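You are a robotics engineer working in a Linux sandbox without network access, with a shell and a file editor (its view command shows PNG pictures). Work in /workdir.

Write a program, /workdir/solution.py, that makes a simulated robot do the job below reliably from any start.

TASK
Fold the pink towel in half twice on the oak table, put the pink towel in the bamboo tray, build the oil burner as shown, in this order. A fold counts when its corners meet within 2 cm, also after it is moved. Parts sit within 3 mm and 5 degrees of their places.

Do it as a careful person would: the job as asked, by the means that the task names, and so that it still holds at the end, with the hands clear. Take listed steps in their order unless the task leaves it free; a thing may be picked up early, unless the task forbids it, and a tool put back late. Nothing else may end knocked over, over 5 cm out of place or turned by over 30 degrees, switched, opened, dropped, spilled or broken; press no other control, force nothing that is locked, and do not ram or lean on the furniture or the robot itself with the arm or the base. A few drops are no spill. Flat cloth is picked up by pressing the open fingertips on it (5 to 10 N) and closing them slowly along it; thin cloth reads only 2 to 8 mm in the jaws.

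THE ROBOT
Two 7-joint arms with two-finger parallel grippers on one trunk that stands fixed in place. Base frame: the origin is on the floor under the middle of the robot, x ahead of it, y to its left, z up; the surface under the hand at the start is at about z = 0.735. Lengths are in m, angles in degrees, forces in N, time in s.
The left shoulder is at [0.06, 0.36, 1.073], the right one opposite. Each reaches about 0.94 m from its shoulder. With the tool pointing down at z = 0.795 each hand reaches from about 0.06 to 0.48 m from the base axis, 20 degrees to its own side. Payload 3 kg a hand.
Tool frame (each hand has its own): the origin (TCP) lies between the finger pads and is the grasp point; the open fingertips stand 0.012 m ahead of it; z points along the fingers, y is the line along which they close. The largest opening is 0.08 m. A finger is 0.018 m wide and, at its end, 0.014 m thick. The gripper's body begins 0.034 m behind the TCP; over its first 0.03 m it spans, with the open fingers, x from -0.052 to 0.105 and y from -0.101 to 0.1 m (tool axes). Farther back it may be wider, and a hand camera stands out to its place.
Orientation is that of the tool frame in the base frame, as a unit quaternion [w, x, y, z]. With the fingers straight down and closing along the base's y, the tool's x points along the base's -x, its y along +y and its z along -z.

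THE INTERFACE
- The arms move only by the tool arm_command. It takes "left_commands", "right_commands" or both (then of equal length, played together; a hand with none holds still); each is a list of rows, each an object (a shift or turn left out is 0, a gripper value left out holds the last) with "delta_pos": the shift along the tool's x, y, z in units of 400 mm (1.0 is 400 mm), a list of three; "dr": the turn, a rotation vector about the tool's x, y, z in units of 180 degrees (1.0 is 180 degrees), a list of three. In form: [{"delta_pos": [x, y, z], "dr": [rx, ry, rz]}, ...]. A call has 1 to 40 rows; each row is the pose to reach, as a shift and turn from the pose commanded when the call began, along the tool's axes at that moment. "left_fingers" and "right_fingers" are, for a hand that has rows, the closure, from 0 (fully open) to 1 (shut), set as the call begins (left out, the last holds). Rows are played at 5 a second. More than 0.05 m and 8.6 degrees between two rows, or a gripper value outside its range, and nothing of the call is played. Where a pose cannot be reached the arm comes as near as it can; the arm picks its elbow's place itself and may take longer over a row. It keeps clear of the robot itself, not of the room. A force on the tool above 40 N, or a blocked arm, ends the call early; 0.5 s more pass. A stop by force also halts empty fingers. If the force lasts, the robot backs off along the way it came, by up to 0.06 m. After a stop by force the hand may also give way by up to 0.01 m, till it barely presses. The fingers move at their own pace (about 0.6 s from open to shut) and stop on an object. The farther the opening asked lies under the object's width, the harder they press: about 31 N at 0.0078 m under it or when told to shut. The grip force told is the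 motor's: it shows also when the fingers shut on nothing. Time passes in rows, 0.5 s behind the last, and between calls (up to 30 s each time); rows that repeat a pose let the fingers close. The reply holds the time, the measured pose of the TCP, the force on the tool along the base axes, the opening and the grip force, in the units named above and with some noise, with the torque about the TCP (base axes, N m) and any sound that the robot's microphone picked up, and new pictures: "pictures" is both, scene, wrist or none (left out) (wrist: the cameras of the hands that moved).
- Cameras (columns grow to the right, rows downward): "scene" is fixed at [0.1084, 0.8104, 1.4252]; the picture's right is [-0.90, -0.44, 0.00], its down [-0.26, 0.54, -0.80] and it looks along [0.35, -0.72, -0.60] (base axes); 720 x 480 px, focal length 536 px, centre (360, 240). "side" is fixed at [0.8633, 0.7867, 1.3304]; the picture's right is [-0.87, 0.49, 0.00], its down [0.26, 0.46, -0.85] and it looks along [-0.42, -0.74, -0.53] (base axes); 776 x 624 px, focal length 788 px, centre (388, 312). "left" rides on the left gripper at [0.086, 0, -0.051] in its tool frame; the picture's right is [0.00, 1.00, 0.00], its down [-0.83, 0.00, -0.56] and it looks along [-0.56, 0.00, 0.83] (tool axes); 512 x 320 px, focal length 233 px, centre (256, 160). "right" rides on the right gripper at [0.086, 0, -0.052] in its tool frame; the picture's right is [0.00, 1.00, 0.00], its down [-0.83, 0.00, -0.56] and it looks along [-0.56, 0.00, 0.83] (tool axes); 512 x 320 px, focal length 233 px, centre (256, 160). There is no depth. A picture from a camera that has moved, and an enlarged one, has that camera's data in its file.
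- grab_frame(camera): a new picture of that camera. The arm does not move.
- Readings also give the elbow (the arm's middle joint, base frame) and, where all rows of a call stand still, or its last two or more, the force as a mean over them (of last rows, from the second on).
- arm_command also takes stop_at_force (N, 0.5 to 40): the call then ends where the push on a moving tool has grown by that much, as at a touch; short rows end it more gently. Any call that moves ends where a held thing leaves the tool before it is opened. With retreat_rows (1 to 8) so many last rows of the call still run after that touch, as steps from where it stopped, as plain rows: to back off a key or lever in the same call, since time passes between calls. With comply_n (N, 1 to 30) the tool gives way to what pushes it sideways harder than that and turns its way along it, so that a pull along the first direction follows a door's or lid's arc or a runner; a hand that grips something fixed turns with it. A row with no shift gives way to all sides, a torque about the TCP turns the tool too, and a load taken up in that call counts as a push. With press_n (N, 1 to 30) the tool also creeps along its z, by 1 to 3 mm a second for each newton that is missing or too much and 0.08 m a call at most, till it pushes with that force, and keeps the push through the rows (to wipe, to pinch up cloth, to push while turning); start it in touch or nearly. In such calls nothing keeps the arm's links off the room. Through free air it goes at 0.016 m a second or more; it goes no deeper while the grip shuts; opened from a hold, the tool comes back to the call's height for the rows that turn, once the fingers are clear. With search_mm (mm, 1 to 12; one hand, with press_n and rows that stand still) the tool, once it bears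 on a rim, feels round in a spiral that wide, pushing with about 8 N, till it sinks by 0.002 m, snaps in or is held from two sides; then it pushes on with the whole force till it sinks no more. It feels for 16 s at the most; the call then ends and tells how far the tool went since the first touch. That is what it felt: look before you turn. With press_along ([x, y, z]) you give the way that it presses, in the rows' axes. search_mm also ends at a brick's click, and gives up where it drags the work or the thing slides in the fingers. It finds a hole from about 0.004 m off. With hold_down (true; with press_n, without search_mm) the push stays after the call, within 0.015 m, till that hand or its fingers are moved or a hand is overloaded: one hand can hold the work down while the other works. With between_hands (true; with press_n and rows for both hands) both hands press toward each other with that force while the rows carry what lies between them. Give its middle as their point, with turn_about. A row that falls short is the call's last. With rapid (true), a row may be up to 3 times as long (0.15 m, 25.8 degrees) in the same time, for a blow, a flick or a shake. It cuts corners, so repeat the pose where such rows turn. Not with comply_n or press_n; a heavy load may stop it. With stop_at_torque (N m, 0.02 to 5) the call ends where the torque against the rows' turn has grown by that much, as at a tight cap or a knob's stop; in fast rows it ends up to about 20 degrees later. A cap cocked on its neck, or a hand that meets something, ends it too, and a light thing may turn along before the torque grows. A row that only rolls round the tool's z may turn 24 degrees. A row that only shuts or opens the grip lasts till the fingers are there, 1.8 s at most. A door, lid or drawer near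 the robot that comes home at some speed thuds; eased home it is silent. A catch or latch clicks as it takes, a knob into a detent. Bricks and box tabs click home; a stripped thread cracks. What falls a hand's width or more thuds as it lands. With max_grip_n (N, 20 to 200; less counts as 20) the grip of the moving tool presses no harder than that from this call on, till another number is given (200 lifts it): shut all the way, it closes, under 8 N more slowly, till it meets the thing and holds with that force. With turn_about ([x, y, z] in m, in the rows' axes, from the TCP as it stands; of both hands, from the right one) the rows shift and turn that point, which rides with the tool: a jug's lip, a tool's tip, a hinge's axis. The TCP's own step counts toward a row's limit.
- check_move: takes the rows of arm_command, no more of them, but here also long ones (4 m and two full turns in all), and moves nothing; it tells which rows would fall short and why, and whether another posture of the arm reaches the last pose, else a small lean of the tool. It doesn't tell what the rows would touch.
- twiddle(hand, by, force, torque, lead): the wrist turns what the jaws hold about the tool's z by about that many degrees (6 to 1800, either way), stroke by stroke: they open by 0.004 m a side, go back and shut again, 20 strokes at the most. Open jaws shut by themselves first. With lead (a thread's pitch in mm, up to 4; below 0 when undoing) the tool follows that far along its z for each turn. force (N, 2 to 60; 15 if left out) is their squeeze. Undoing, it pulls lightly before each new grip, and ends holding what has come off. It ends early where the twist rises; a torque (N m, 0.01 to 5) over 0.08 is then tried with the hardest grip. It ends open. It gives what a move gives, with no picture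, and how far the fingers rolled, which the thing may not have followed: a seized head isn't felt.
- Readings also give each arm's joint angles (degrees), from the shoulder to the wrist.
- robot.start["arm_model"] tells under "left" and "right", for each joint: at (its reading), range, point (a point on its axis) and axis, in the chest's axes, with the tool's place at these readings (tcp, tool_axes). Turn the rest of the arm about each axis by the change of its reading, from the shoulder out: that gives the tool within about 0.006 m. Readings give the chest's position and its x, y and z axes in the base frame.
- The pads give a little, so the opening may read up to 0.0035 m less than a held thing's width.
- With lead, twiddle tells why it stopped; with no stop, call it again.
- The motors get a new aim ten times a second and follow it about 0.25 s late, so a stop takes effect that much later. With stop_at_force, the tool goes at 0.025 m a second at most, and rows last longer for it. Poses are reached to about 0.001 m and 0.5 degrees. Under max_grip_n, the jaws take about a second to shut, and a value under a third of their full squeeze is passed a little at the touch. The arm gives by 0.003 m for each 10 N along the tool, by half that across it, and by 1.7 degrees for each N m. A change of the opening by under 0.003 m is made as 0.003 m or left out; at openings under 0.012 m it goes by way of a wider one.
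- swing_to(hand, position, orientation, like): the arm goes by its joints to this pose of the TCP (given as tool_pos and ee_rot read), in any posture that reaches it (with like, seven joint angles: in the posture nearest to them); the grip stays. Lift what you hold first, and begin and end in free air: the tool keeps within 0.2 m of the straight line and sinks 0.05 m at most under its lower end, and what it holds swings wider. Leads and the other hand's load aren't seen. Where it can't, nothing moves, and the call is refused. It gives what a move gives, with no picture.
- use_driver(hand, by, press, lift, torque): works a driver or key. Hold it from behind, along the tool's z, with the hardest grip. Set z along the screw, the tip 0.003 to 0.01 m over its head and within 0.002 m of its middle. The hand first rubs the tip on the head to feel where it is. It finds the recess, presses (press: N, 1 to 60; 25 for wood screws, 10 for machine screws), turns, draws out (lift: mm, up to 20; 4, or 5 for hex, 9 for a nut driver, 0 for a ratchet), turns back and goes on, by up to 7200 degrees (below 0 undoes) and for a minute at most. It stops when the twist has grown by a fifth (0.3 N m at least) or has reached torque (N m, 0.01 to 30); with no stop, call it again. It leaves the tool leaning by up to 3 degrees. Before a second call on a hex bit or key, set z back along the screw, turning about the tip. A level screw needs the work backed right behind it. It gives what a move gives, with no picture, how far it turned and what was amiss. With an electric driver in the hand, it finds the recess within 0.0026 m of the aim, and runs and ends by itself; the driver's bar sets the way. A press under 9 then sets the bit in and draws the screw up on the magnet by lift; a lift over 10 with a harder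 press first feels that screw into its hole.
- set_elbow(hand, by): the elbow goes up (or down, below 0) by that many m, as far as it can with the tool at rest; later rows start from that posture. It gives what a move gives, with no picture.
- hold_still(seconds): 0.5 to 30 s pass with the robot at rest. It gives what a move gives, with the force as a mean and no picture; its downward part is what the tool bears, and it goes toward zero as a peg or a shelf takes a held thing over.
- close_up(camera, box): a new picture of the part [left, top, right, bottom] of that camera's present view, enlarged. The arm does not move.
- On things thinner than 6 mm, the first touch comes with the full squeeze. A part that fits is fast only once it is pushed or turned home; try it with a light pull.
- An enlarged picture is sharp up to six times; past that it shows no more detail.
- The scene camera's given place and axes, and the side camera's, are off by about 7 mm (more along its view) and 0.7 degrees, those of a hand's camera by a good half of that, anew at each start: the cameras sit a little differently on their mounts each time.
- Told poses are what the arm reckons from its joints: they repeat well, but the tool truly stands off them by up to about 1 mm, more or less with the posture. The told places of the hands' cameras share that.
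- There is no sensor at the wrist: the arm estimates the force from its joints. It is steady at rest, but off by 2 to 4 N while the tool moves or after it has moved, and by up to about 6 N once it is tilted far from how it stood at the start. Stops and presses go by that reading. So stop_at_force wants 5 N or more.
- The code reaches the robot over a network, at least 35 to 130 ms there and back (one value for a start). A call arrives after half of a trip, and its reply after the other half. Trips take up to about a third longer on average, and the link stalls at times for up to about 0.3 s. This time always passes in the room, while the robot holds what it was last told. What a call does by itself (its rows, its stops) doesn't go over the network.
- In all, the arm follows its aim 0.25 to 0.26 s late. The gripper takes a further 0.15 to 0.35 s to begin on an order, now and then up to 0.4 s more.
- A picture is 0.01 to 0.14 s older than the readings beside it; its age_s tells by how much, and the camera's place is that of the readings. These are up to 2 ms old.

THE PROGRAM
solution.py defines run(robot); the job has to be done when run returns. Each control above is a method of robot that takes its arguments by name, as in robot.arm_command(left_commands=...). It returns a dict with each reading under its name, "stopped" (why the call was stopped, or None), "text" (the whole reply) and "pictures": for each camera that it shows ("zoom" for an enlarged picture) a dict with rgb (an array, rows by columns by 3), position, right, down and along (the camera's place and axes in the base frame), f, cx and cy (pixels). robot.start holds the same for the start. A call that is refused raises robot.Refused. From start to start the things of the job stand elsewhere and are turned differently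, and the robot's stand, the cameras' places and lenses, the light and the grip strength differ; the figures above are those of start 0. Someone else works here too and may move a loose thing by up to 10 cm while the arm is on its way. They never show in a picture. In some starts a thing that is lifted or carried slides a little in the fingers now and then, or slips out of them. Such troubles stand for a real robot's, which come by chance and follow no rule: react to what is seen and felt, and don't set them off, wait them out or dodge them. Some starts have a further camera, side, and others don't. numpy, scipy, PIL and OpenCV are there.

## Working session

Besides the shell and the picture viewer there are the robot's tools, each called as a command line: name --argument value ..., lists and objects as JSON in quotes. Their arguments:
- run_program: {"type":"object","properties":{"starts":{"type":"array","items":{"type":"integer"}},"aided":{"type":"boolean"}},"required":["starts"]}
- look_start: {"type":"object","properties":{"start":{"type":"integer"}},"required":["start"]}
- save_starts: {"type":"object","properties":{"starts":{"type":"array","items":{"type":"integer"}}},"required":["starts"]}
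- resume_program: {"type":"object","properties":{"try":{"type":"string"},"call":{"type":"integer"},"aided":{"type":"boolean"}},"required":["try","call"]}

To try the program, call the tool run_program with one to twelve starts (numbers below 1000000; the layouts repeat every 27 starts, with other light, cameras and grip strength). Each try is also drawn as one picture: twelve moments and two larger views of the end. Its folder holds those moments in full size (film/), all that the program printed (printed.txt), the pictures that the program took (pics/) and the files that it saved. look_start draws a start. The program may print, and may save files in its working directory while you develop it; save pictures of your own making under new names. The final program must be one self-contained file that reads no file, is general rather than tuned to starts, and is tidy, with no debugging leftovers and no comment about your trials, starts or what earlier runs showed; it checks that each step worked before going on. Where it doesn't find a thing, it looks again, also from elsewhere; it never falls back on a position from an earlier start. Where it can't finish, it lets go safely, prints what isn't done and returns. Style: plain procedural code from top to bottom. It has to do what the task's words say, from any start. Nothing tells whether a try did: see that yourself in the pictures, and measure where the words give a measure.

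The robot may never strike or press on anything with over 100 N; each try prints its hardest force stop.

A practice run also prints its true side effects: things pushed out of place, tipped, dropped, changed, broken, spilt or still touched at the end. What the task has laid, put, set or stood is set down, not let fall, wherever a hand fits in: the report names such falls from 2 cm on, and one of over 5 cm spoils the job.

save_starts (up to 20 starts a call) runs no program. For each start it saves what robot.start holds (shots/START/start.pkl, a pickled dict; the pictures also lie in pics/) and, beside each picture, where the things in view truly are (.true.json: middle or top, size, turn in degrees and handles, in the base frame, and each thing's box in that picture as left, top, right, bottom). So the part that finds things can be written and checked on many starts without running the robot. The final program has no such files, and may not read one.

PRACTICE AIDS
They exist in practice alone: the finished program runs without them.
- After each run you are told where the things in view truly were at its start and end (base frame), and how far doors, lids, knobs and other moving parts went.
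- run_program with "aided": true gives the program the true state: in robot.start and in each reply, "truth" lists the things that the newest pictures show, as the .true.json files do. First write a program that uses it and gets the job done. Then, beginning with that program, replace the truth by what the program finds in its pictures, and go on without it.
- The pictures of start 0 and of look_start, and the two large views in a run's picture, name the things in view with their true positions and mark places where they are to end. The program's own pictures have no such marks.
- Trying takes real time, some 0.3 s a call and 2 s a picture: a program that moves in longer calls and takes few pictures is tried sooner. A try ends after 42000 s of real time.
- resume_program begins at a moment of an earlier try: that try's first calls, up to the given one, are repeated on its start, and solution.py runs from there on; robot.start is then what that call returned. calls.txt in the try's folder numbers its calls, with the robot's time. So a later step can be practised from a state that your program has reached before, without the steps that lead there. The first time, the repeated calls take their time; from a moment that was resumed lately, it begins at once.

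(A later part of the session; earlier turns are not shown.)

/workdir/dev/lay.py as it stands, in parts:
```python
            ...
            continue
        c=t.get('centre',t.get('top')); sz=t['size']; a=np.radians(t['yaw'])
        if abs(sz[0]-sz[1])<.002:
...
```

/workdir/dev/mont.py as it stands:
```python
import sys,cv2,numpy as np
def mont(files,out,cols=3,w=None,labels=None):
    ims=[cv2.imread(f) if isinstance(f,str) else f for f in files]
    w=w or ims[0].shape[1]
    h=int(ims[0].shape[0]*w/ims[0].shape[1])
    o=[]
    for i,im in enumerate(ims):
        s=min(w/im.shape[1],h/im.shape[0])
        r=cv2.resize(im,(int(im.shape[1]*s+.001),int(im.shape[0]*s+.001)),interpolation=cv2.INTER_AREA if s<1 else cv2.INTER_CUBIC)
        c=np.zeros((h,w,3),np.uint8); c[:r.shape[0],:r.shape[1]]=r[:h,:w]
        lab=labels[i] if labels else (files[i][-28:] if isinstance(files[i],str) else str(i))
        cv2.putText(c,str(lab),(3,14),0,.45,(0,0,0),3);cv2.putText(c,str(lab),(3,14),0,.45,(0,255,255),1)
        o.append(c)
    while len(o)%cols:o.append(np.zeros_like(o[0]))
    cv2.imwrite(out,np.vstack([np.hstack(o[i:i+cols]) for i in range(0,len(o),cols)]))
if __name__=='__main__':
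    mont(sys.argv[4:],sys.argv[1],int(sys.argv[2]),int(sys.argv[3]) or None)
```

View /workdir/tmp/a.png

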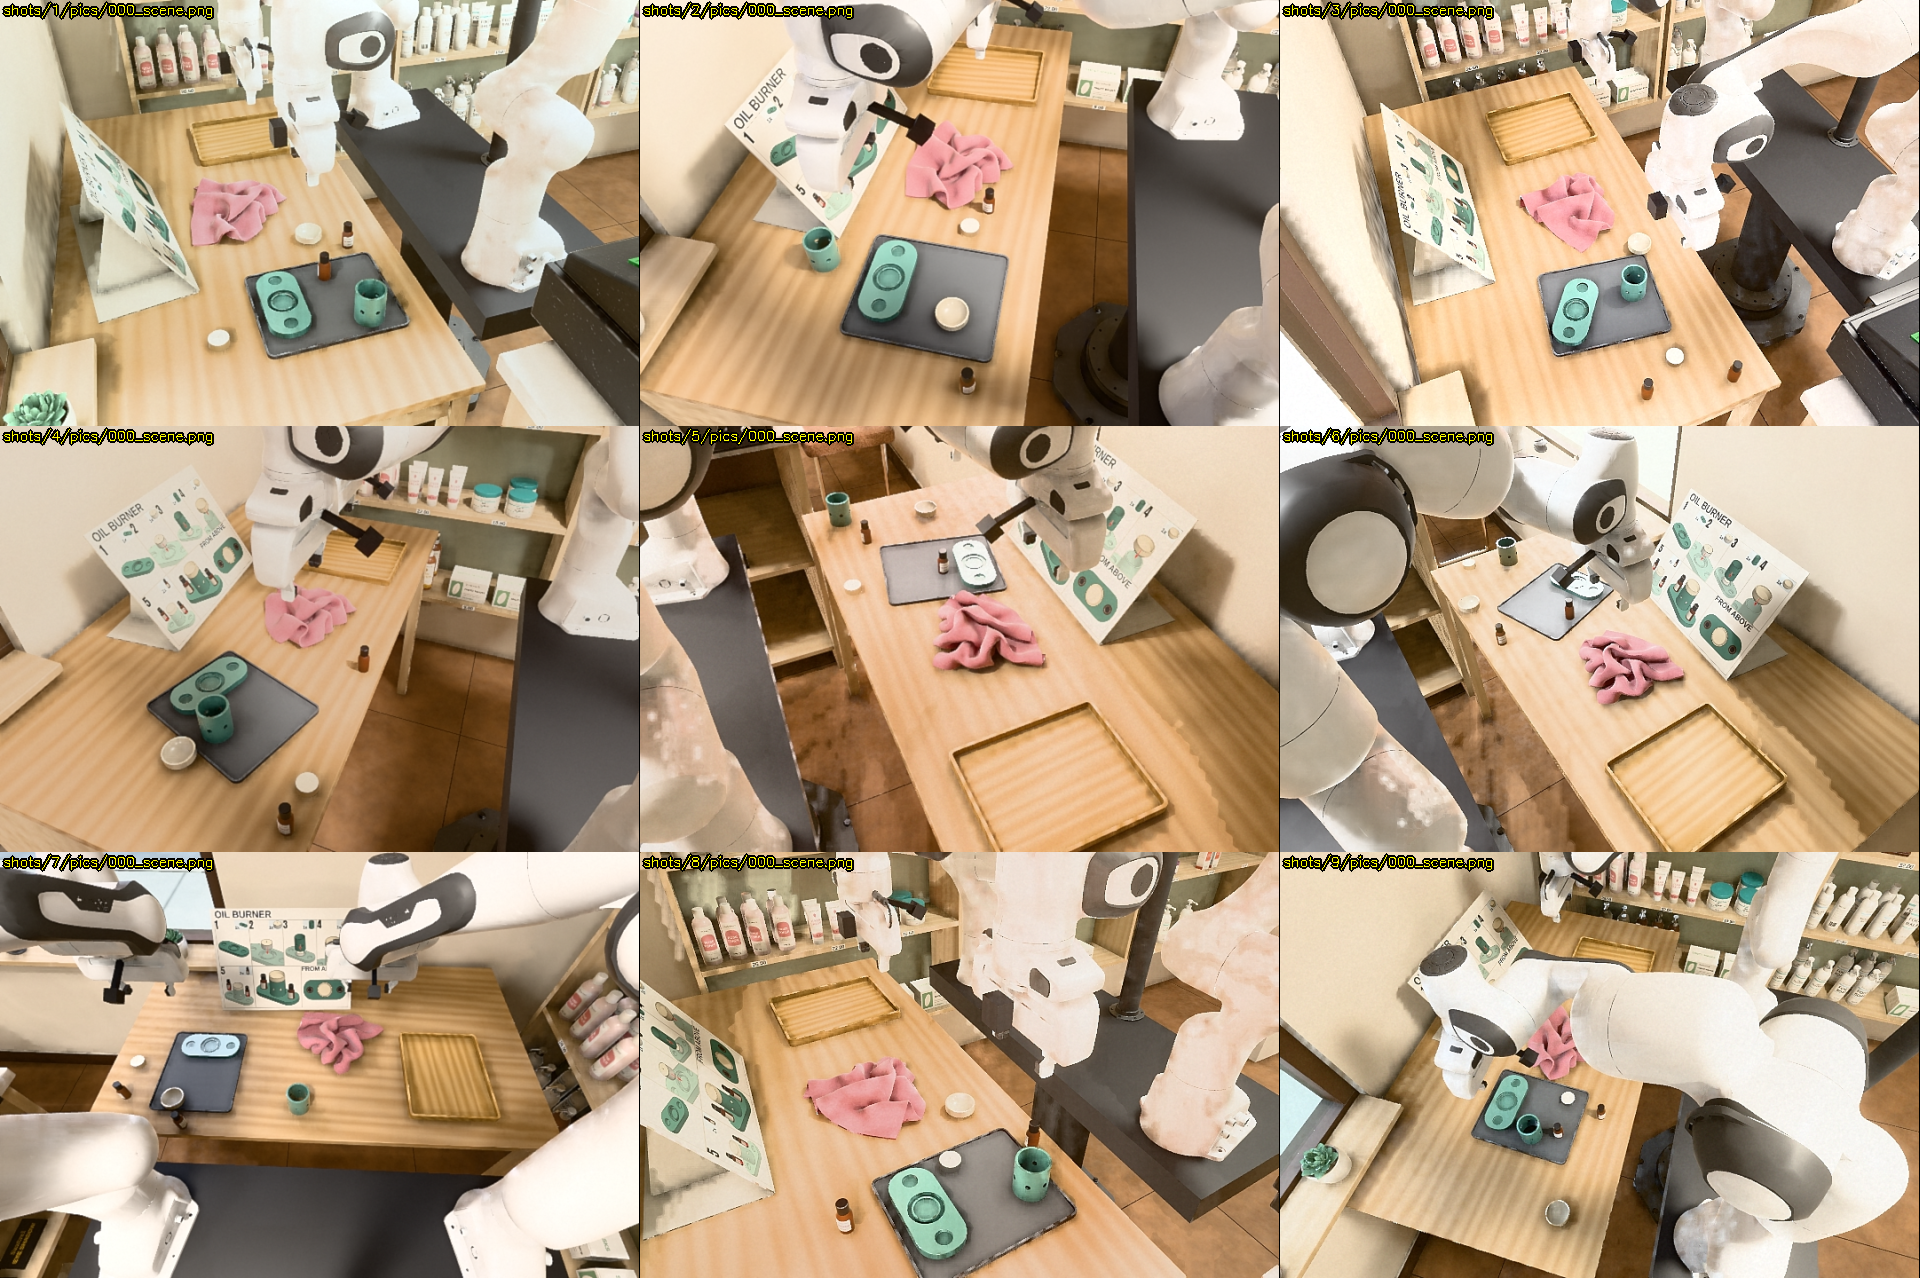

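View /workdir/tmp/b.png

```text
The path /workdir/tmp/b.png does not exist. Please provide a valid path.
```

```bash
cd /workdir; sed -i "s/        c=t.get('centre',t.get('top')); sz=t\['size'\]/        if 'size' not in t: print(s,t); continue\n        c=t.get('centre',t.get('top')); sz=t['size']/" dev/lay.py; python3 dev/lay.py | cut -c1-400 | tail -30
```

```text
3 {'name': 'till cash key', 'centre': [0.359, 0.687, 1.074], 'handles': [[0.359, 0.687, 1.075]], 'moves': 'slides', 'axis': [0.0, 0.3, -0.95], 'now': -0.0, 'shut_open': [0.0, 0.002]}
10 {'name': 'till cash key', 'centre': [0.259, 0.737, 1.074], 'handles': [[0.259, 0.737, 1.075]], 'moves': 'slides', 'axis': [0.0, 0.3, -0.95], 'now': -0.0, 'shut_open': [0.0, 0.002]}
18 {'name': 'till cash key', 'centre': [0.159, 0.687, 1.074], 'handles': [[0.159, 0.687, 1.075]], 'moves': 'slides', 'axis': [0.0, 0.3, -0.95], 'now': -0.0, 'shut_open': [0.0, 0.002]}
26 {'name': 'till cash key', 'centre': [0.309, 0.687, 1.074], 'handles': [[0.309, 0.687, 1.075]], 'moves': 'slides', 'axis': [0.0, 0.3, -0.95], 'now': -0.0, 'shut_open': [0.0, 0.002]}
oak table {((1.2, 0.68), None, ())}
bamboo tray {((0.23, 0.284, 0.02), 0, (0.735, 0.755)), ((0.214, 0.268), None, ())}
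burner base {((0.17, 0.08, 0.014), 0, (0.739, 0.753))}
unlit tealight {((0.038, 0.038, 0.016), 0, (0.739, 0.755)), ((0.038, 0.038, 0.016), 0, (0.735, 0.751))}
burner chimney {((0.058, 0.058, 0.068), 0, (0.735, 0.803)), ((0.058, 0.058, 0.068), 0, (0.739, 0.807))}
oil dish {((0.058, 0.058, 0.021), 2, (0.735, 0.758)), ((0.058, 0.058, 0.021), 2, (0.734, 0.758)), ((0.058, 0.058, 0.021), 0, (0.735, 0.756)), ((0.058, 0.058, 0.021), 0, (0.739, 0.76))}
geranium oil bottle {((0.025, 0.025, 0.061), 0, (0.735, 0.796)), ((0.025, 0.025, 0.061), 0, (0.739, 0.8))}
oil burner leaflet {((0.42, 0.193, 0.265), 0, (0.735, 1.0))}
burner parts tray {((0.22, 0.27, 0.009), 0, (0.735, 0.744))}
succulent {((0.084, 0.084, 0.105), 0, (0.772, 0.877))}
```

View /workdir/tmp/a.png

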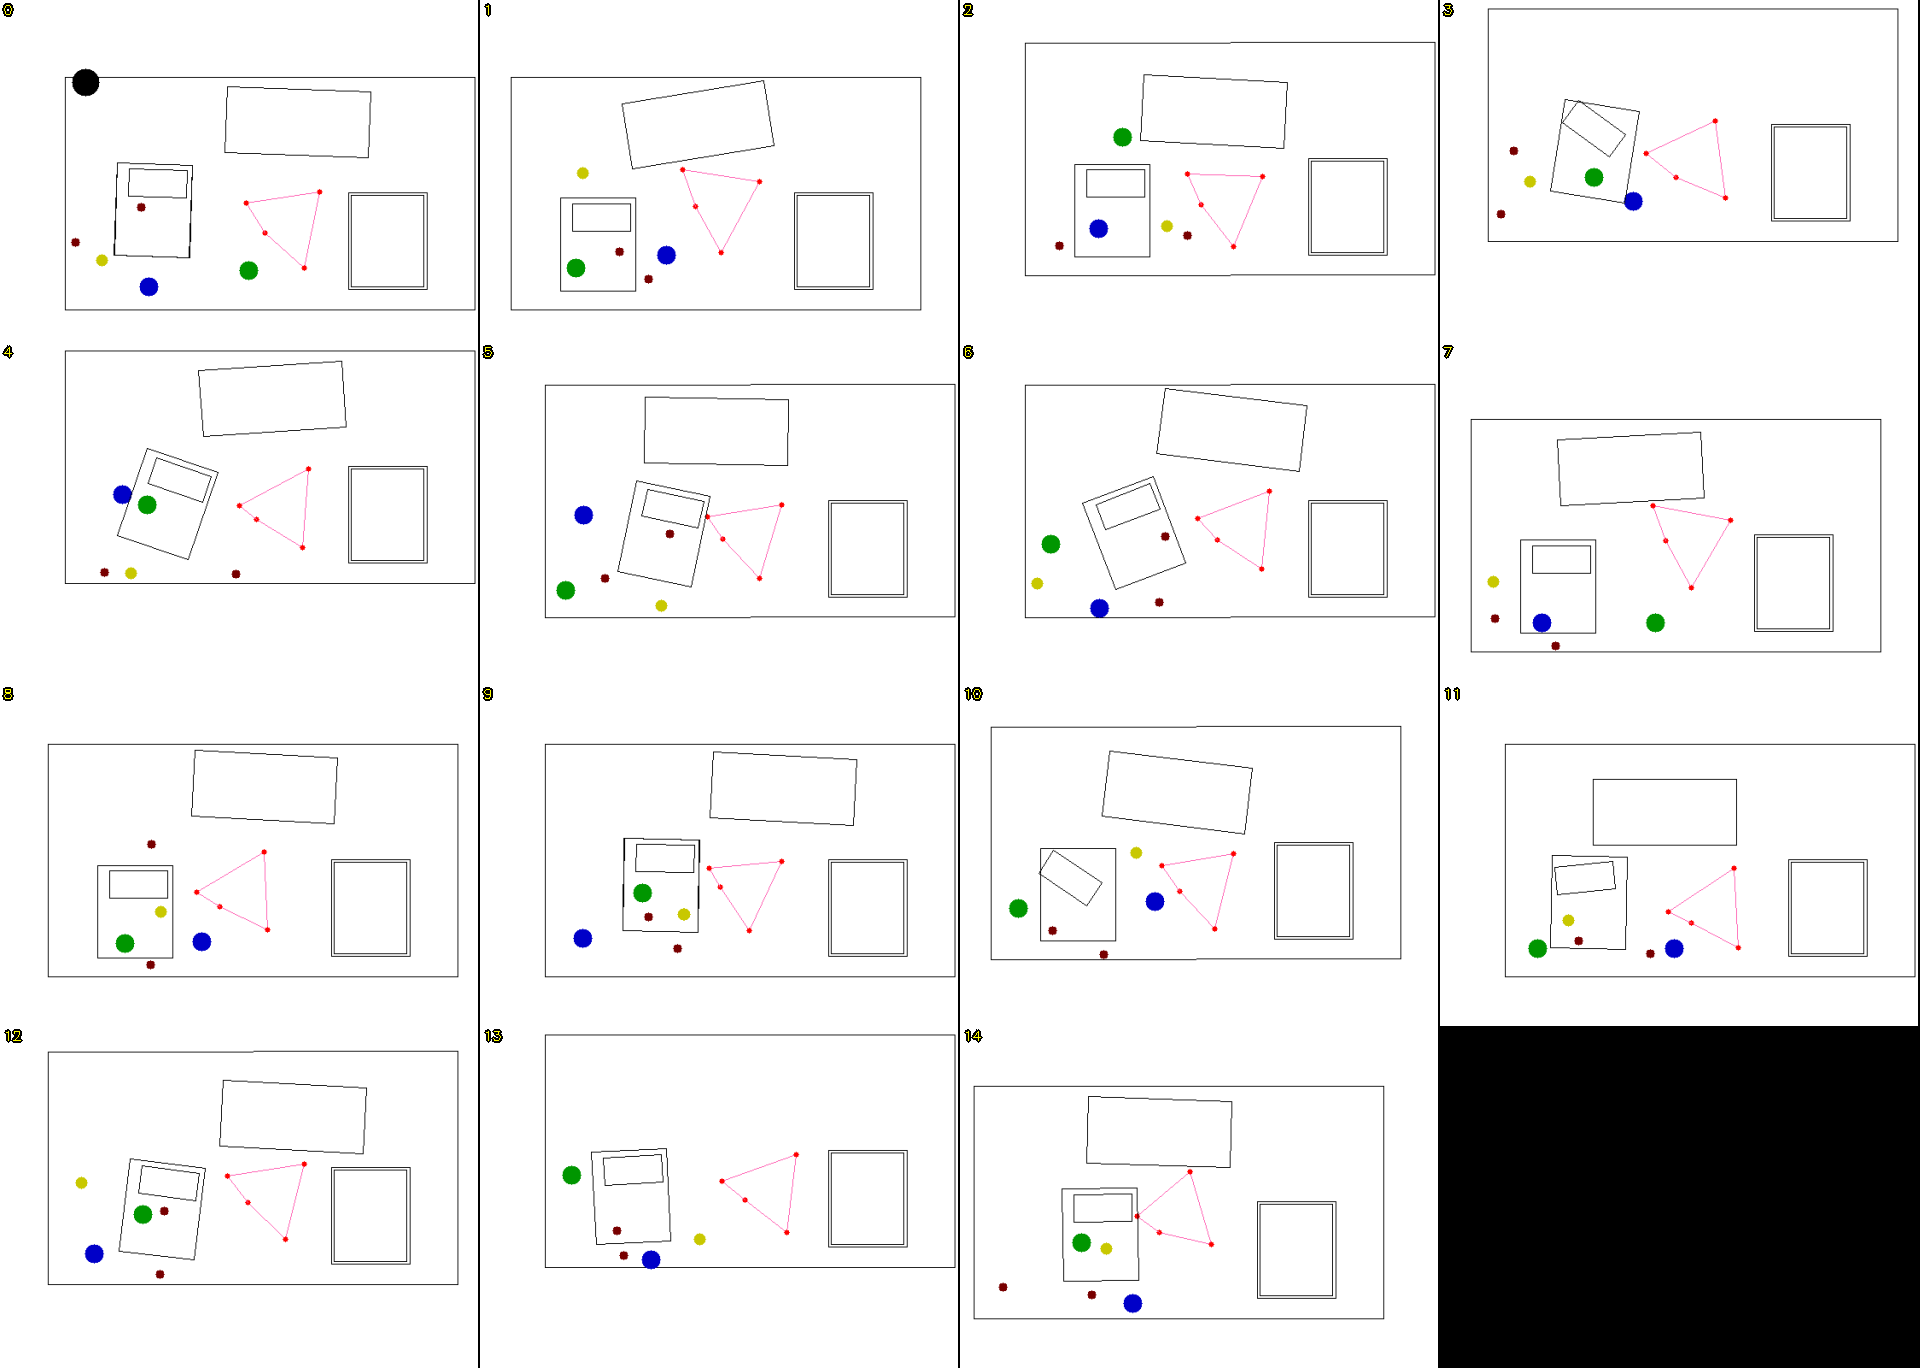

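View /workdir/tmp/b.png

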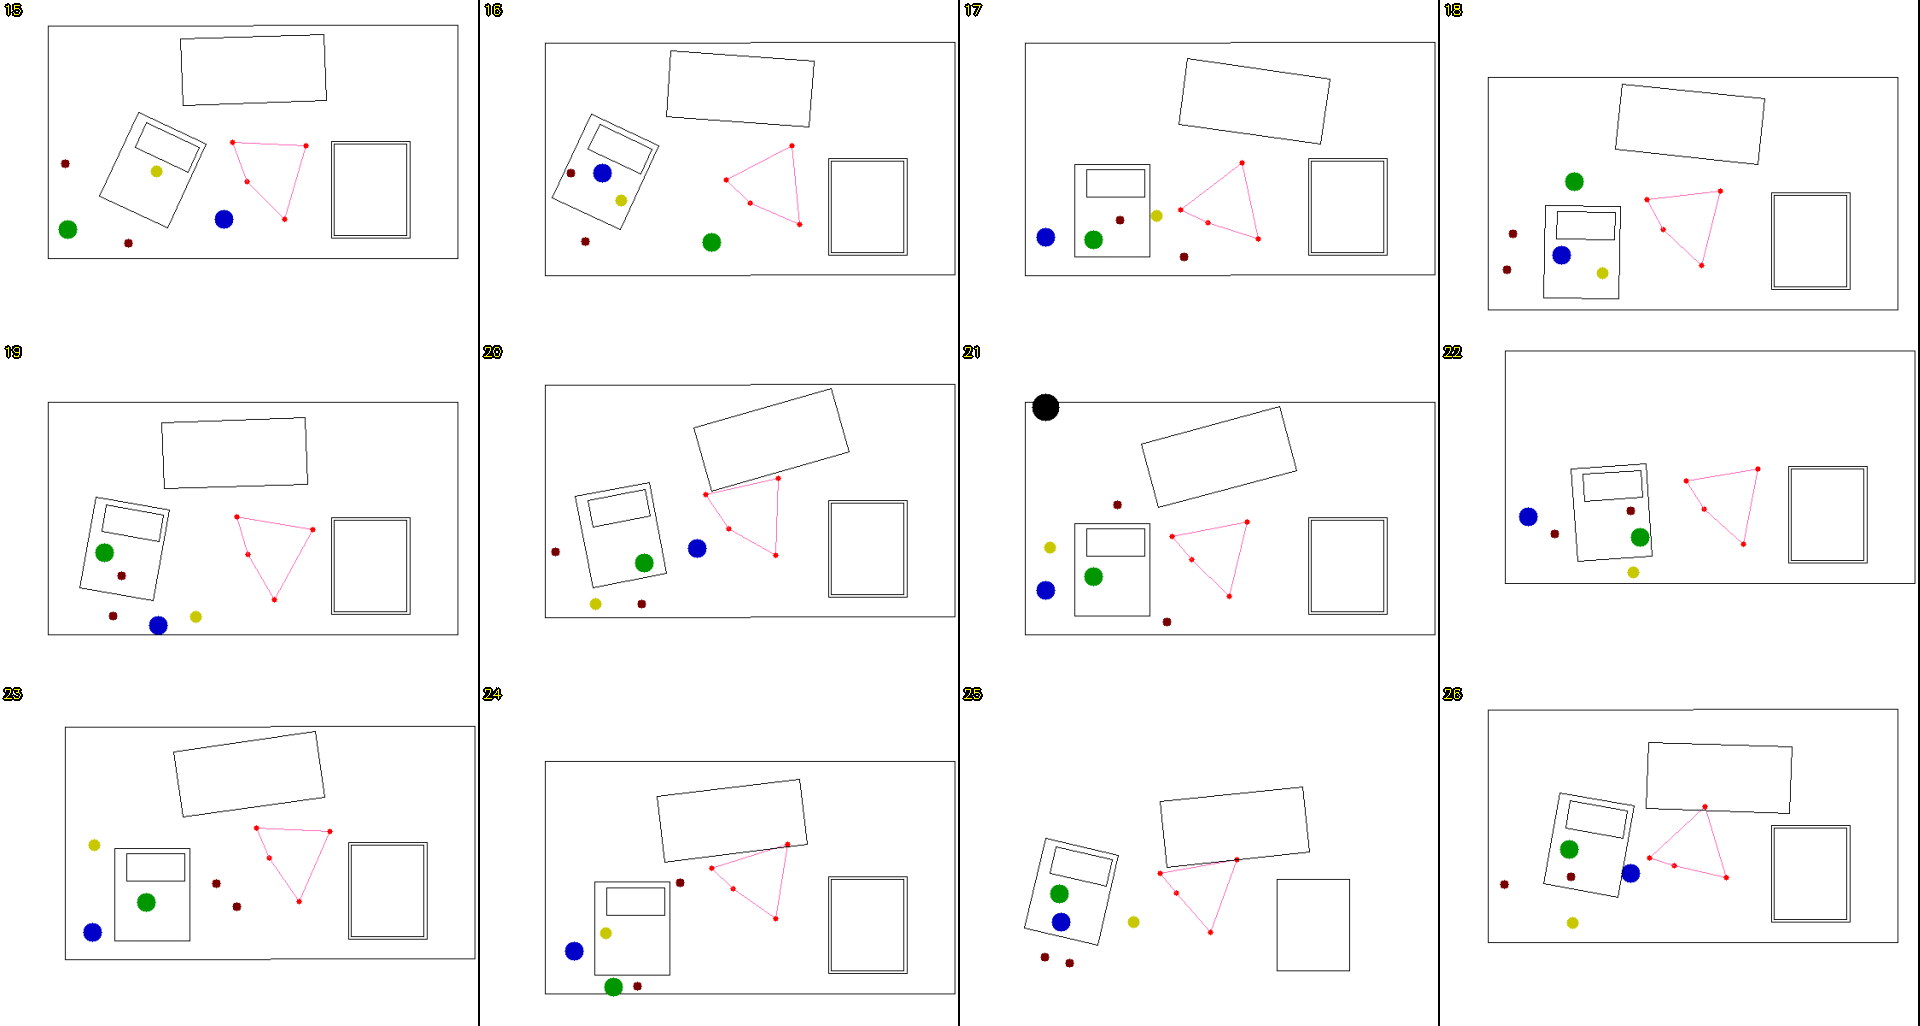

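```bash
cd /workdir; cat > dev/lib0.py <<'E'
import numpy as np, cv2, pickle, time
from scipy.spatial.transform import Rotation as Rot, Slerp
S={}
HANDS=('left','right')
def down(yaw=0.0,pitch=0.0,roll=0.0):
    return (Rot.from_euler('z',yaw,degrees=True)*Rot.from_euler('y',180+pitch,degrees=True)*Rot.from_euler('x',roll,degrees=True)).as_matrix()
def note(r):
    if 'left_tool_pos' in r: S['now']=r
    if r.get('truth'): S['truth']=r['truth']
    return r
def pose(h):
    r=S['now']; w,x,y,z=r[h+'_ee_rot']
    return np.array(r[h+'_tool_pos']),Rot.from_quat([x,y,z,w]).as_matrix()
def rows_for(h,poses):
    p0,R0=pose(h)
    return [{'delta_pos':(R0.T@(p-p0)/.4).tolist(),'dr':(Rot.from_matrix(R0.T@R).as_rotvec()/np.pi).tolist()} for p,R in poses]
def line(a,b,n):
    rv=Rot.from_matrix(a[1].T@b[1]).as_rotvec()
    return [(a[0]+(b[0]-a[0])*k/n,a[1]@Rot.from_rotvec(rv*k/n).as_matrix()) for k in range(1,n+1)]
def steps(a,b,step,turn=8):
    return max(1,int(np.ceil(max(np.linalg.norm(b[0]-a[0])/step,np.degrees(Rot.from_matrix(a[1].T@b[1]).magnitude())/turn))))
def play(paths,fingers=None,**kw):
    n=len(next(iter(paths.values())))
    for i in range(0,n,40):
        a={h+'_commands':rows_for(h,p[i:i+40]) for h,p in paths.items()}
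        for h,v in (fingers or {}).items(): a[h+'_fingers']=float(v)
        r=note(S['robot'].arm_command(**a,**kw))
        if r['stopped']: print('STOP',r['stopped']); break
    return r
def move(goals,step=.04,fingers=None,rest=0,**kw):
    g={h:(np.array(v[0],float),pose(h)[1] if v[1] is None else v[1]) for h,v in goals.items()}
    n=max(steps(pose(h),g[h],step) for h in g)
    return play({h:line(pose(h),g[h],n)+[g[h]]*rest for h in g},fingers,**kw)
def grab(cam):
    r=S['robot'].grab_frame(camera=cam); note(r)
    p=r['pictures'][cam]; p['truth']=r.get('truth'); return p
def zoom(cam,box):
    r=S['robot'].close_up(camera=cam,box=[int(b) for b in box]); note(r)
    p=r['pictures']['zoom']; p['truth']=r.get('truth'); return p
def project(c,P):
    d=np.asarray(P,float)-c['position']; z=d@c['along']
    return np.stack([c['cx']+c['f']*(d@c['right'])/z,c['cy']+c['f']*(d@c['down'])/z],-1)
def thing(n):
    return [t for t in S['truth'] if t['name']==n]
def short(r):
    return ' | '.join(f"{h[0]} p={r[h+'_tool_pos']} F={r[h+'_contact_force']} gap={r[h+'_finger_gap']} g={r[h+'_grip_force']}" for h in HANDS)+f" t={r['t']}"
E
cat > dev/e1.py <<'E'
def run(robot):
    S['robot']=robot; note(robot.start)
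    print(type(robot.start['truth']), robot.start['truth'])
    t0=time.time()
    r=move({'right':((.42,-.17,1.08),down(0,-20)),'left':((.40,.3,1.08),down(0,30))})
    print(r['text'],time.time()-t0, list(r))
    p=grab('right'); print(time.time()-t0)
    z=zoom('right',[128,60,384,220]); print(time.time()-t0,{k:(v.shape if k=='rgb' else v) for k,v in z.items() if k!='truth'})
    grab('left')
    r=move({'right':((.44,-.15,1.02),down(0,34))})
    print(r['text'])
    p=grab('right')
    z=zoom('right',[146,50,366,270]); print({k:(v.shape if k=='rgb' else v) for k,v in z.items() if k!='truth'})
    z=zoom('right',[0,0,512,320]); print({k:(v.shape if k=='rgb' else v) for k,v in z.items() if k!='truth'})
    r=move({'left':((.56,.24,.88),down(0,34))})
    p=grab('left')
    z=zoom('left',[128,80,384,240])
    print(time.time()-t0)
E
cat dev/lib0.py dev/e1.py > solution.py
```

```text
(no output)
```

run_program --starts '[0]' --aided true

```text
start 0: the program ran to its end; ended at 7 s after 11 calls; force stops 0; side effects: none; picture: runs/003_start0/film.png
truly, at the start (base frame, m): pink towel middle [0.484, -0.147, 0.753], its own corners [[0.47, -0.075, 0.738], [0.367, -0.191, 0.738], [0.59, -0.236, 0.739], [0.556, -0.022, 0.741]], 35% lying open; oak table top [0.585, -0.09, 0.735], turned -90.0 degrees; bamboo tray top [0.445, -0.435, 0.74], turned -90.0 degrees; burner base middle [0.614, 0.238, 0.746], turned -92.0 degrees; unlit tealight middle [0.39, 0.401, 0.743], turned -6.0 degrees; burner chimney middle [0.358, -0.028, 0.769], turned 52.0 degrees; oil dish middle [0.312, 0.264, 0.745], turned 124.0 degrees; geranium oil bottle middle [0.543, 0.287, 0.769], turned 17.0 degrees; geranium oil bottle middle [0.442, 0.479, 0.765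], turned 49.0 degrees; oil burner leaflet middle [0.792, -0.172, 0.868], turned -92.0 degrees; burner parts tray middle [0.536, 0.251, 0.739], turned -92.0 degrees; bamboo tray middle [0.445, -0.435, 0.745], turned -90.0 degrees; succulent middle [0.908, 0.45, 0.824], turned -90.0 degrees
truly, at the end (base frame, m): pink towel middle [0.484, -0.147, 0.753], its own corners [[0.47, -0.075, 0.738], [0.367, -0.191, 0.738], [0.59, -0.236, 0.739], [0.556, -0.022, 0.741]], 35% lying open; oak table top [0.585, -0.09, 0.735], turned -90.0 degrees; bamboo tray top [0.445, -0.435, 0.74], turned -90.0 degrees; burner base middle [0.614, 0.238, 0.746], turned -92.0 degrees; unlit tealight middle [0.39, 0.401, 0.743], turned -6.0 degrees; burner chimney middle [0.358, -0.028, 0.769], turned 52.0 degrees; oil dish middle [0.312, 0.264, 0.745], turned 124.0 degrees; geranium oil bottle middle [0.543, 0.287, 0.769], turned 17.0 degrees; geranium oil bottle middle [0.442, 0.479, 0.765], turned 49.0 degrees; burner parts tray middle [0.536, 0.251, 0.739], turned -92.0 degrees; oil burner leaflet middle [0.792, -0.172, 0.868], turned -92.0 degrees; bamboo tray middle [0.445, -0.435, 0.745], turned -90.0 degrees; succulent middle [0.908, 0.45, 0.824], turned -90.0 degrees

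right_grip_force: 0.0
right_joint angles: [15.1, -35.4, 15.4, 156.0, -1.2, 40.9, 29.9]
right_elbow: [-0.0599, -0.3699, 1.3771]
left joints allow a turn about the tool's z of: [220.0, -120.0]
right joints allow a turn about the tool's z of: [130.0, -280.0]
chest position: [0.0002, 0.0002, 1.073]
chest axes: [[1.0, 0.0, -0.0003], [0.0, 1.0, -0.0001], [0.0003, 0.0001, 1.0]] 1.924962043762207 ['stopped', 'text', 't', 'left_tool_pos', 'left_ee_rot', 'left_contact_force', 'left_moment', 'left_finger_gap', 'left_grip_force', 'left_joint angles', 'left_elbow', 'right_tool_pos', 'right_ee_rot', 'right_contact_force', 'right_moment', 'right_finger_gap', 'right_grip_force', 'right_joint angles', 'right_elbow', "left joints allow a turn about the tool's z of", "right joints allow a turn about the tool's z of", 'chest position', 'chest axes', 'truth', 'pictures']
2.6327216625213623
3.0436224937438965 {'position': array([ 0.3209, -0.1717,  1.0994]), 'right': array([-1.e-04,  1.e+00, -1.e-04]), 'down': array([5.852e-01, 2.000e-04, 8.109e-01]), 'along': array([ 0.8109,  0.    , -0.5852]), 'f': 466.8, 'cx': 256.0, 'cy': 200.0, 'age_s': 0.043, 'rgb': (320, 512, 3)}
t: 4.3
left_tool_pos: [0.3997, 0.2997, 1.0803]
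left_ee_rot: [-0.257, -0.002, 0.966, -0.001]
left_contact_force: [-1.6, 0.2, 1.4]
left_moment: [-0.02, -0.27, -0.02]
left_finger_gap: 0.0801
left_grip_force: 0.1
left_joint angles: [4.6, -16.5, 2.9, 132.8, 4.5, 93.3, 6.4]
left_elbow: [0.049, 0.3571, 1.399]
right_tool_pos: [0.4399, -0.1498, 1.0215]
right_ee_rot: [-0.292, 0.001, 0.957, 0.0]
right_contact_force: [-1.8, -1.6, 0.3]
right_moment: [0.31, -0.27, -0.1]
right_finger_gap: 0.0801
right_grip_force: 0.1
right_joint angles: [15.8, 3.0, 7.4, 120.8, 12.4, 88.0, 19.3]
right_elbow: [0.1509, -0.3229, 1.384]
right joints allow a turn about the tool's z of: [100.0, -220.0]
chest position: [-0.0004, 0.0001, 1.073]
chest axes: [[1.0, 0.0, 0.0003], [0.0, 1.0, 0.0], [-0.0003, 0.0, 1.0]]
{'position': array([ 0.3977, -0.1502,  1.1124]), 'right': array([ 3.1e-03,  1.0e+00, -4.0e-04]), 'down': array([ 1.    , -0.0031,  0.0052]), 'along': array([ 5.2e-03, -5.0e-04, -1.0e+00]), 'f': 339.5, 'cx': 256.0, 'cy': 160.0, 'age_s': 0.019, 'rgb': (320, 512, 3)}
{'position': array([ 0.3974, -0.1503,  1.1125]), 'right': array([ 3.2e-03,  1.0e+00, -4.0e-04]), 'down': array([ 1.    , -0.0032,  0.0054]), 'along': array([ 5.4e-03, -5.0e-04, -1.0e+00]), 'f': 233.4, 'cx': 256.0, 'cy': 160.0, 'age_s': 0.033, 'rgb': (320, 512, 3)}
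9.562160968780518
```

```bash
cd /workdir; ls runs runs/003_start0 runs/003_start0/pics; cat runs/003_start0/calls.txt; python3 - <<'E'
import sys,glob,cv2
sys.path.insert(0,'dev')
from mont import mont
f=sorted(glob.glob('runs/003_start0/pics/*.png'))
f=[x for x in f if '000_' not in x]
ims=[cv2.rotate(cv2.imread(x),cv2.ROTATE_180) for x in f]
mont(ims,'tmp/a.png',3,640,labels=f)
cv2.imwrite('tmp/b.png',cv2.resize(ims[1],None,fx=2.5,fy=2.5,interpolation=cv2.INTER_CUBIC))
E
```

```text
runs:
003_start0

runs/003_start0:
calls.txt
film
film.png
pics
printed.txt
solution.py

runs/003_start0/pics:
000_left.json
000_left.png
000_right.json
000_right.png
000_scene.json
000_scene.png
000_side.json
000_side.png
002_right.json
002_right.png
003_zoom.json
003_zoom.png
004_left.json
004_left.png
006_right.json
006_right.png
007_zoom.json
007_zoom.png
008_zoom.json
008_zoom.png
011_left.json
011_left.png
012_zoom.json
012_zoom.png
1 2.0 s arm_command
2 2.1 s grab_frame
3 2.2 s close_up
4 2.3 s grab_frame
5 4.3 s arm_command
6 4.3 s grab_frame
7 4.4 s close_up
8 4.5 s close_up
9 6.5 s arm_command
10 6.6 s grab_frame
11 6.7 s close_up
```

View /workdir/tmp/a.png

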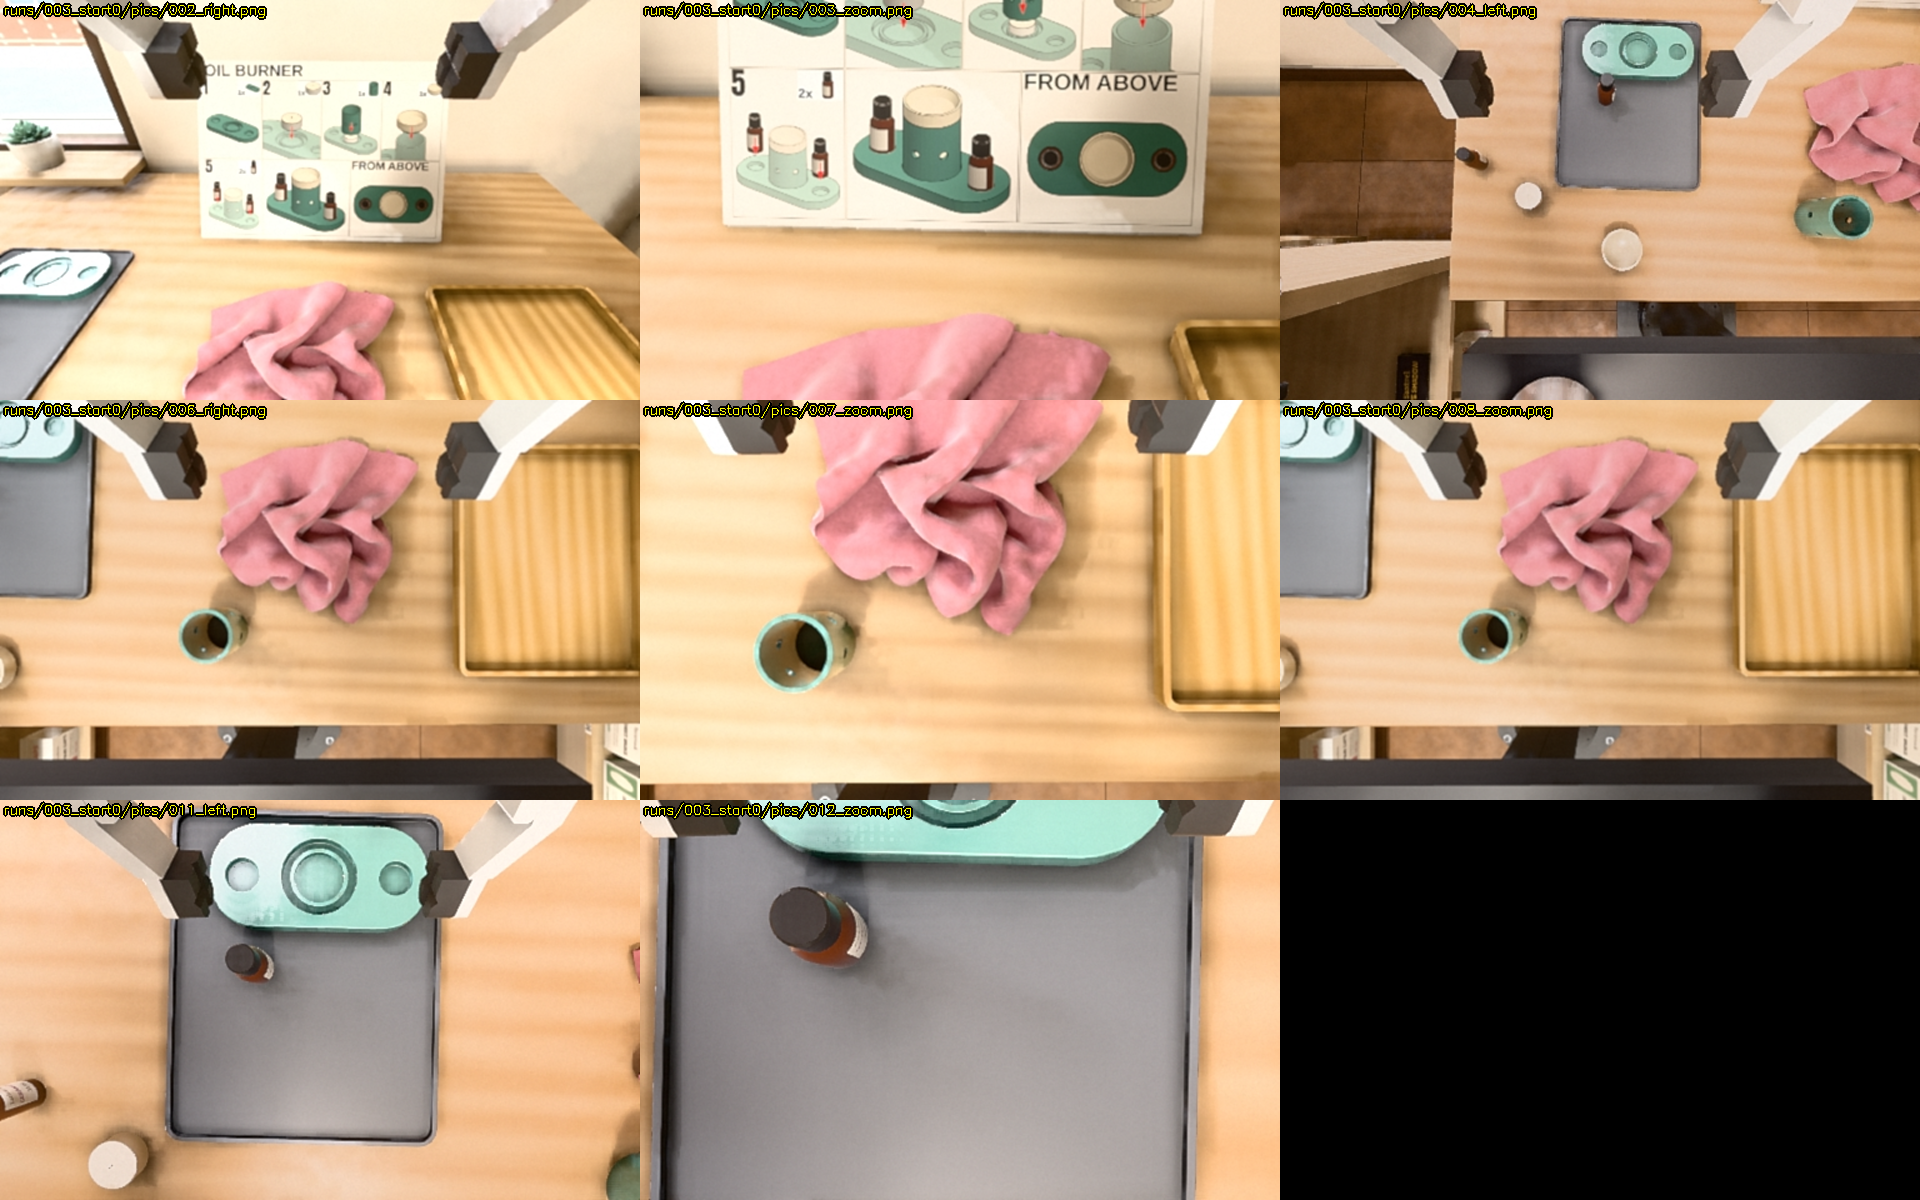

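```bash
cd /workdir; cat >> dev/lib0.py <<'E'
def tow(tag='',cam='scene'):
    p=grab(cam); t=thing('pink towel')
    if not t: print(tag,'no towel'); return None
    t=t[0]; c=np.array(t['own_corners'])
    print(tag,'own',t['own_corners'],'open',t['lies_open'],'top',t['top_z'],'sides',np.round(np.linalg.norm(c-np.roll(c,-1,0),axis=1),3),{k:v for k,v in t.items() if k not in('name','centre','corners','top_z','own_corners','lies_open','box')})
    return c
E
cat > dev/show.py <<'E'
import sys,glob,cv2,os
sys.path.insert(0,'/workdir/dev')
from mont import mont
# usage: show.py run [cols] [w] [filter] [from] [to]
run=sorted(glob.glob('/workdir/runs/*'+sys.argv[1]+'*'))[-1] if sys.argv[1]!='last' else sorted(glob.glob('/workdir/runs/*'),key=os.path.getmtime)[-1]
cols=int(sys.argv[2]) if len(sys.argv)>2 else 4
w=int(sys.argv[3]) if len(sys.argv)>3 else 480
flt=sys.argv[4].split(',') if len(sys.argv)>4 else ['']
f=[x for x in sorted(glob.glob(run+'/pics/*.png')) if '/000_' not in x and any(k in os.path.basename(x) for k in flt)]
if len(sys.argv)>5: f=f[int(sys.argv[5]):int(sys.argv[6]) if len(sys.argv)>6 else None]
ims=[cv2.imread(x) for x in f]
mont(ims,'/workdir/tmp/a.png',cols,w,labels=[os.path.basename(x) for x in f]); print(run,len(f))
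E
cat > dev/e2.py <<'E'
def view(P,half=130,cam='side'):
    c=S['robot'].start['pictures'].get(cam) or S['side']
    u,v=project(c,P); zoom(cam,[u-half,v-half*.8,u+half,v+half*.8])
def run(robot):
    S['robot']=robot; note(robot.start)
    c=tow('start')
    mid=c.mean(0)
    def inn(i,d):
        a=c[(i+1)%4]-c[i]; b=c[i-1]-c[i]; v=a/np.linalg.norm(a)+b/np.linalg.norm(b); v[2]=0
        return c[i]+d*v/np.linalg.norm(v)
    L=inn(3,.02); R=inn(2,.02)
    r=move({'left':((*L[:2],1.06),None),'right':((*R[:2],1.06),None)},fingers={'left':.5,'right':.5}); print(short(r))
    r=move({'left':((*L[:2],.85),down(-45)),'right':((*R[:2],.85),down(45))}); print(short(r))
    r=move({'left':((*L[:2],.765),None),'right':((*R[:2],.765),None)},rest=2); print(short(r))
    for h,P in(('left',L),('right',R)):
        r=move({h:((*P[:2],.74),None)},step=.004,stop_at_force=6); print(short(r))
        grab(h)
        for v in (.65,.8,1):
            r=play({h:[pose(h)]*3},{h:v},press_n=7); print(short(r))
        grab(h)
    tow('pinched','side')
    r=move({'left':((*L[:2],.80),None),'right':((*R[:2],.80),None)},step=.02); print(short(r))
    grab('left');grab('right')
    tow('lift1','side')
    r=move({'left':((.55,.0,1.08),down(-45)),'right':((.55,-.26,1.08),down(45))},step=.03,rest=3); print(short(r))
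    tow('lift2','side');grab('scene')
    grab('left');grab('right')
E
cat dev/lib0.py dev/e2.py > solution.py
```

```text
(no output)
```

run_program --starts '[0]' --aided true

```text
start 0: the program ran to its end; ended at 34 s after 26 calls; force stops 0; side effects: gt towel is still touched; picture: runs/004_start0/film.png
truly, at the start (base frame, m): pink towel middle [0.484, -0.147, 0.753], its own corners [[0.47, -0.075, 0.738], [0.367, -0.191, 0.738], [0.59, -0.236, 0.739], [0.556, -0.022, 0.741]], 35% lying open; oak table top [0.585, -0.09, 0.735], turned -90.0 degrees; bamboo tray top [0.445, -0.435, 0.74], turned -90.0 degrees; burner base middle [0.614, 0.238, 0.746], turned -92.0 degrees; unlit tealight middle [0.39, 0.401, 0.743], turned -6.0 degrees; burner chimney middle [0.358, -0.028, 0.769], turned 52.0 degrees; oil dish middle [0.312, 0.264, 0.745], turned 124.0 degrees; geranium oil bottle middle [0.543, 0.287, 0.769], turned 17.0 degrees; geranium oil bottle middle [0.442, 0.479, 0.765], turned 49.0 degrees; oil burner leaflet middle [0.792, -0.172, 0.868], turned -92.0 degrees; burner parts tray middle [0.536, 0.251, 0.739], turned -92.0 degrees; bamboo tray middle [0.445, -0.435, 0.745], turned -90.0 degrees; succulent middle [0.908, 0.45, 0.824], turned -90.0 degrees
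truly, at the end (base frame, m): pink towel middle [0.54, -0.153, 0.93], its own corners [[0.525, 0.049, 0.808], [0.504, -0.314, 0.773], [0.604, -0.259, 1.04], [0.545, 0.006, 1.065]], 17% lying open; oak table top [0.585, -0.09, 0.735], turned -90.0 degrees; bamboo tray top [0.445, -0.435, 0.74], turned -90.0 degrees; burner base middle [0.614, 0.238, 0.746], turned -92.0 degrees; unlit tealight middle [0.39, 0.401, 0.743], turned -6.0 degrees; burner chimney middle [0.358, -0.028, 0.769], turned 52.0 degrees; oil dish middle [0.312, 0.264, 0.745], turned 124.0 degrees; geranium oil bottle middle [0.543, 0.287, 0.769], turned 17.0 degrees; geranium oil bottle middle [0.442, 0.479, 0.765], turned 49.0 degrees; oil burner leaflet middle [0.792, -0.172, 0.868], turned -92.0 degrees; bamboo tray middle [0.445, -0.435, 0.745], turned -90.0 degrees; burner parts tray middle [0.536, 0.251, 0.739], turned -92.0 degrees
.544, -0.0428, 0.8503] F=[-0.3, 0.3, -1.8] gap=0.0399 g=0.1 | r p=[0.5754, -0.2173, 0.8512] F=[-1.4, -0.9, 0.7] gap=0.0399 g=0.0 t=4.2
l p=[0.5473, -0.0398, 0.7649] F=[0.0, 1.1, -0.2] gap=0.0399 g=0.0 | r p=[0.576, -0.2212, 0.7648] F=[1.3, -3.3, 0.9] gap=0.0399 g=0.1 t=5.8
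STOP stopped in row 6 (left hand): the force on the tool changed by as much as was asked; the commanded pose now lies on the row's line, as far along as the tool got
l p=[0.5483, -0.0409, 0.7519] F=[-0.3, 0.6, 3.2] gap=0.0399 g=0.1 | r p=[0.5758, -0.2213, 0.765] F=[1.2, -3.2, 0.9] gap=0.0399 g=0.0 t=7.6
l p=[0.5476, -0.0405, 0.751] F=[-1.3, 0.0, 8.4] gap=0.028 g=0.3 | r p=[0.5758, -0.2213, 0.765] F=[1.4, -3.2, 0.9] gap=0.0399 g=0.0 t=9.3
l p=[0.5474, -0.041, 0.7508] F=[-2.8, -1.9, 7.8] gap=0.0157 g=1.1 | r p=[0.5758, -0.2213, 0.7651] F=[1.3, -3.4, 0.7] gap=0.0399 g=0.0 t=11.1
l p=[0.5478, -0.0414, 0.7512] F=[-1.2, 0.8, 7.7] gap=0.007 g=4.4 | r p=[0.5758, -0.2213, 0.765] F=[1.3, -3.3, 0.9] gap=0.0399 g=0.1 t=17.1
STOP stopped in row 5 (right hand): the force on the tool changed by as much as was asked; the commanded pose now lies on the row's line, as far along as the tool got
l p=[0.5479, -0.0413, 0.7517] F=[-0.8, -2.5, 3.0] gap=0.0066 g=4.4 | r p=[0.5759, -0.2211, 0.7559] F=[-0.5, -1.1, 3.6] gap=0.0399 g=0.0 t=18.8
l p=[0.5478, -0.0414, 0.7517] F=[-0.6, -2.2, 3.1] gap=0.0066 g=3.6 | r p=[0.5759, -0.2206, 0.7547] F=[-1.7, 1.1, 6.3] gap=0.0283 g=1.3 t=20.5
l p=[0.5478, -0.0415, 0.7517] F=[-0.4, -2.3, 3.0] gap=0.0066 g=4.1 | r p=[0.5762, -0.2205, 0.7546] F=[-0.7, 0.3, 7.4] gap=0.0164 g=2.2 t=22.2
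l p=[0.5479, -0.0416, 0.7517] F=[-0.3, -2.5, 2.9] gap=0.0066 g=4.0 | r p=[0.5762, -0.2204, 0.7549] F=[-0.4, 1.2, 7.2] gap=0.0046 g=6.1 t=28.2
pinched own [[0.47, -0.075, 0.738], [0.367, -0.191, 0.738], [0.593, -0.243, 0.738], [0.544, -0.035, 0.737]] open 0.34 top 0.798 sides [0.155 0.232 0.214 0.084] {}
l p=[0.5482, -0.04, 0.7993] F=[1.0, -0.5, -0.7] gap=0.0042 g=30.8 | r p=[0.5759, -0.2223, 0.7986] F=[2.3, -1.7, 0.7] gap=0.0038 g=3.1 t=30.1
lift1 own [[0.47, -0.075, 0.738], [0.367, -0.191, 0.738], [0.598, -0.238, 0.738], [0.544, -0.034, 0.785]] open 0.37 top 0.799 sides [0.155 0.236 0.216 0.097] {}
l p=[0.5494, -0.0003, 1.0798] F=[0.8, -0.7, -0.8] gap=0.0042 g=31.3 | r p=[0.5499, -0.2593, 1.0796] F=[-0.7, -0.8, 0.7] gap=0.0038 g=3.4 t=33.5
lift2 own [[0.526, 0.048, 0.808], [0.506, -0.319, 0.772], [0.597, -0.266, 1.025], [0.545, 0.006, 1.065]] open 0.16 top 1.08 sides [0.369 0.274 0.28  0.261] {}
```

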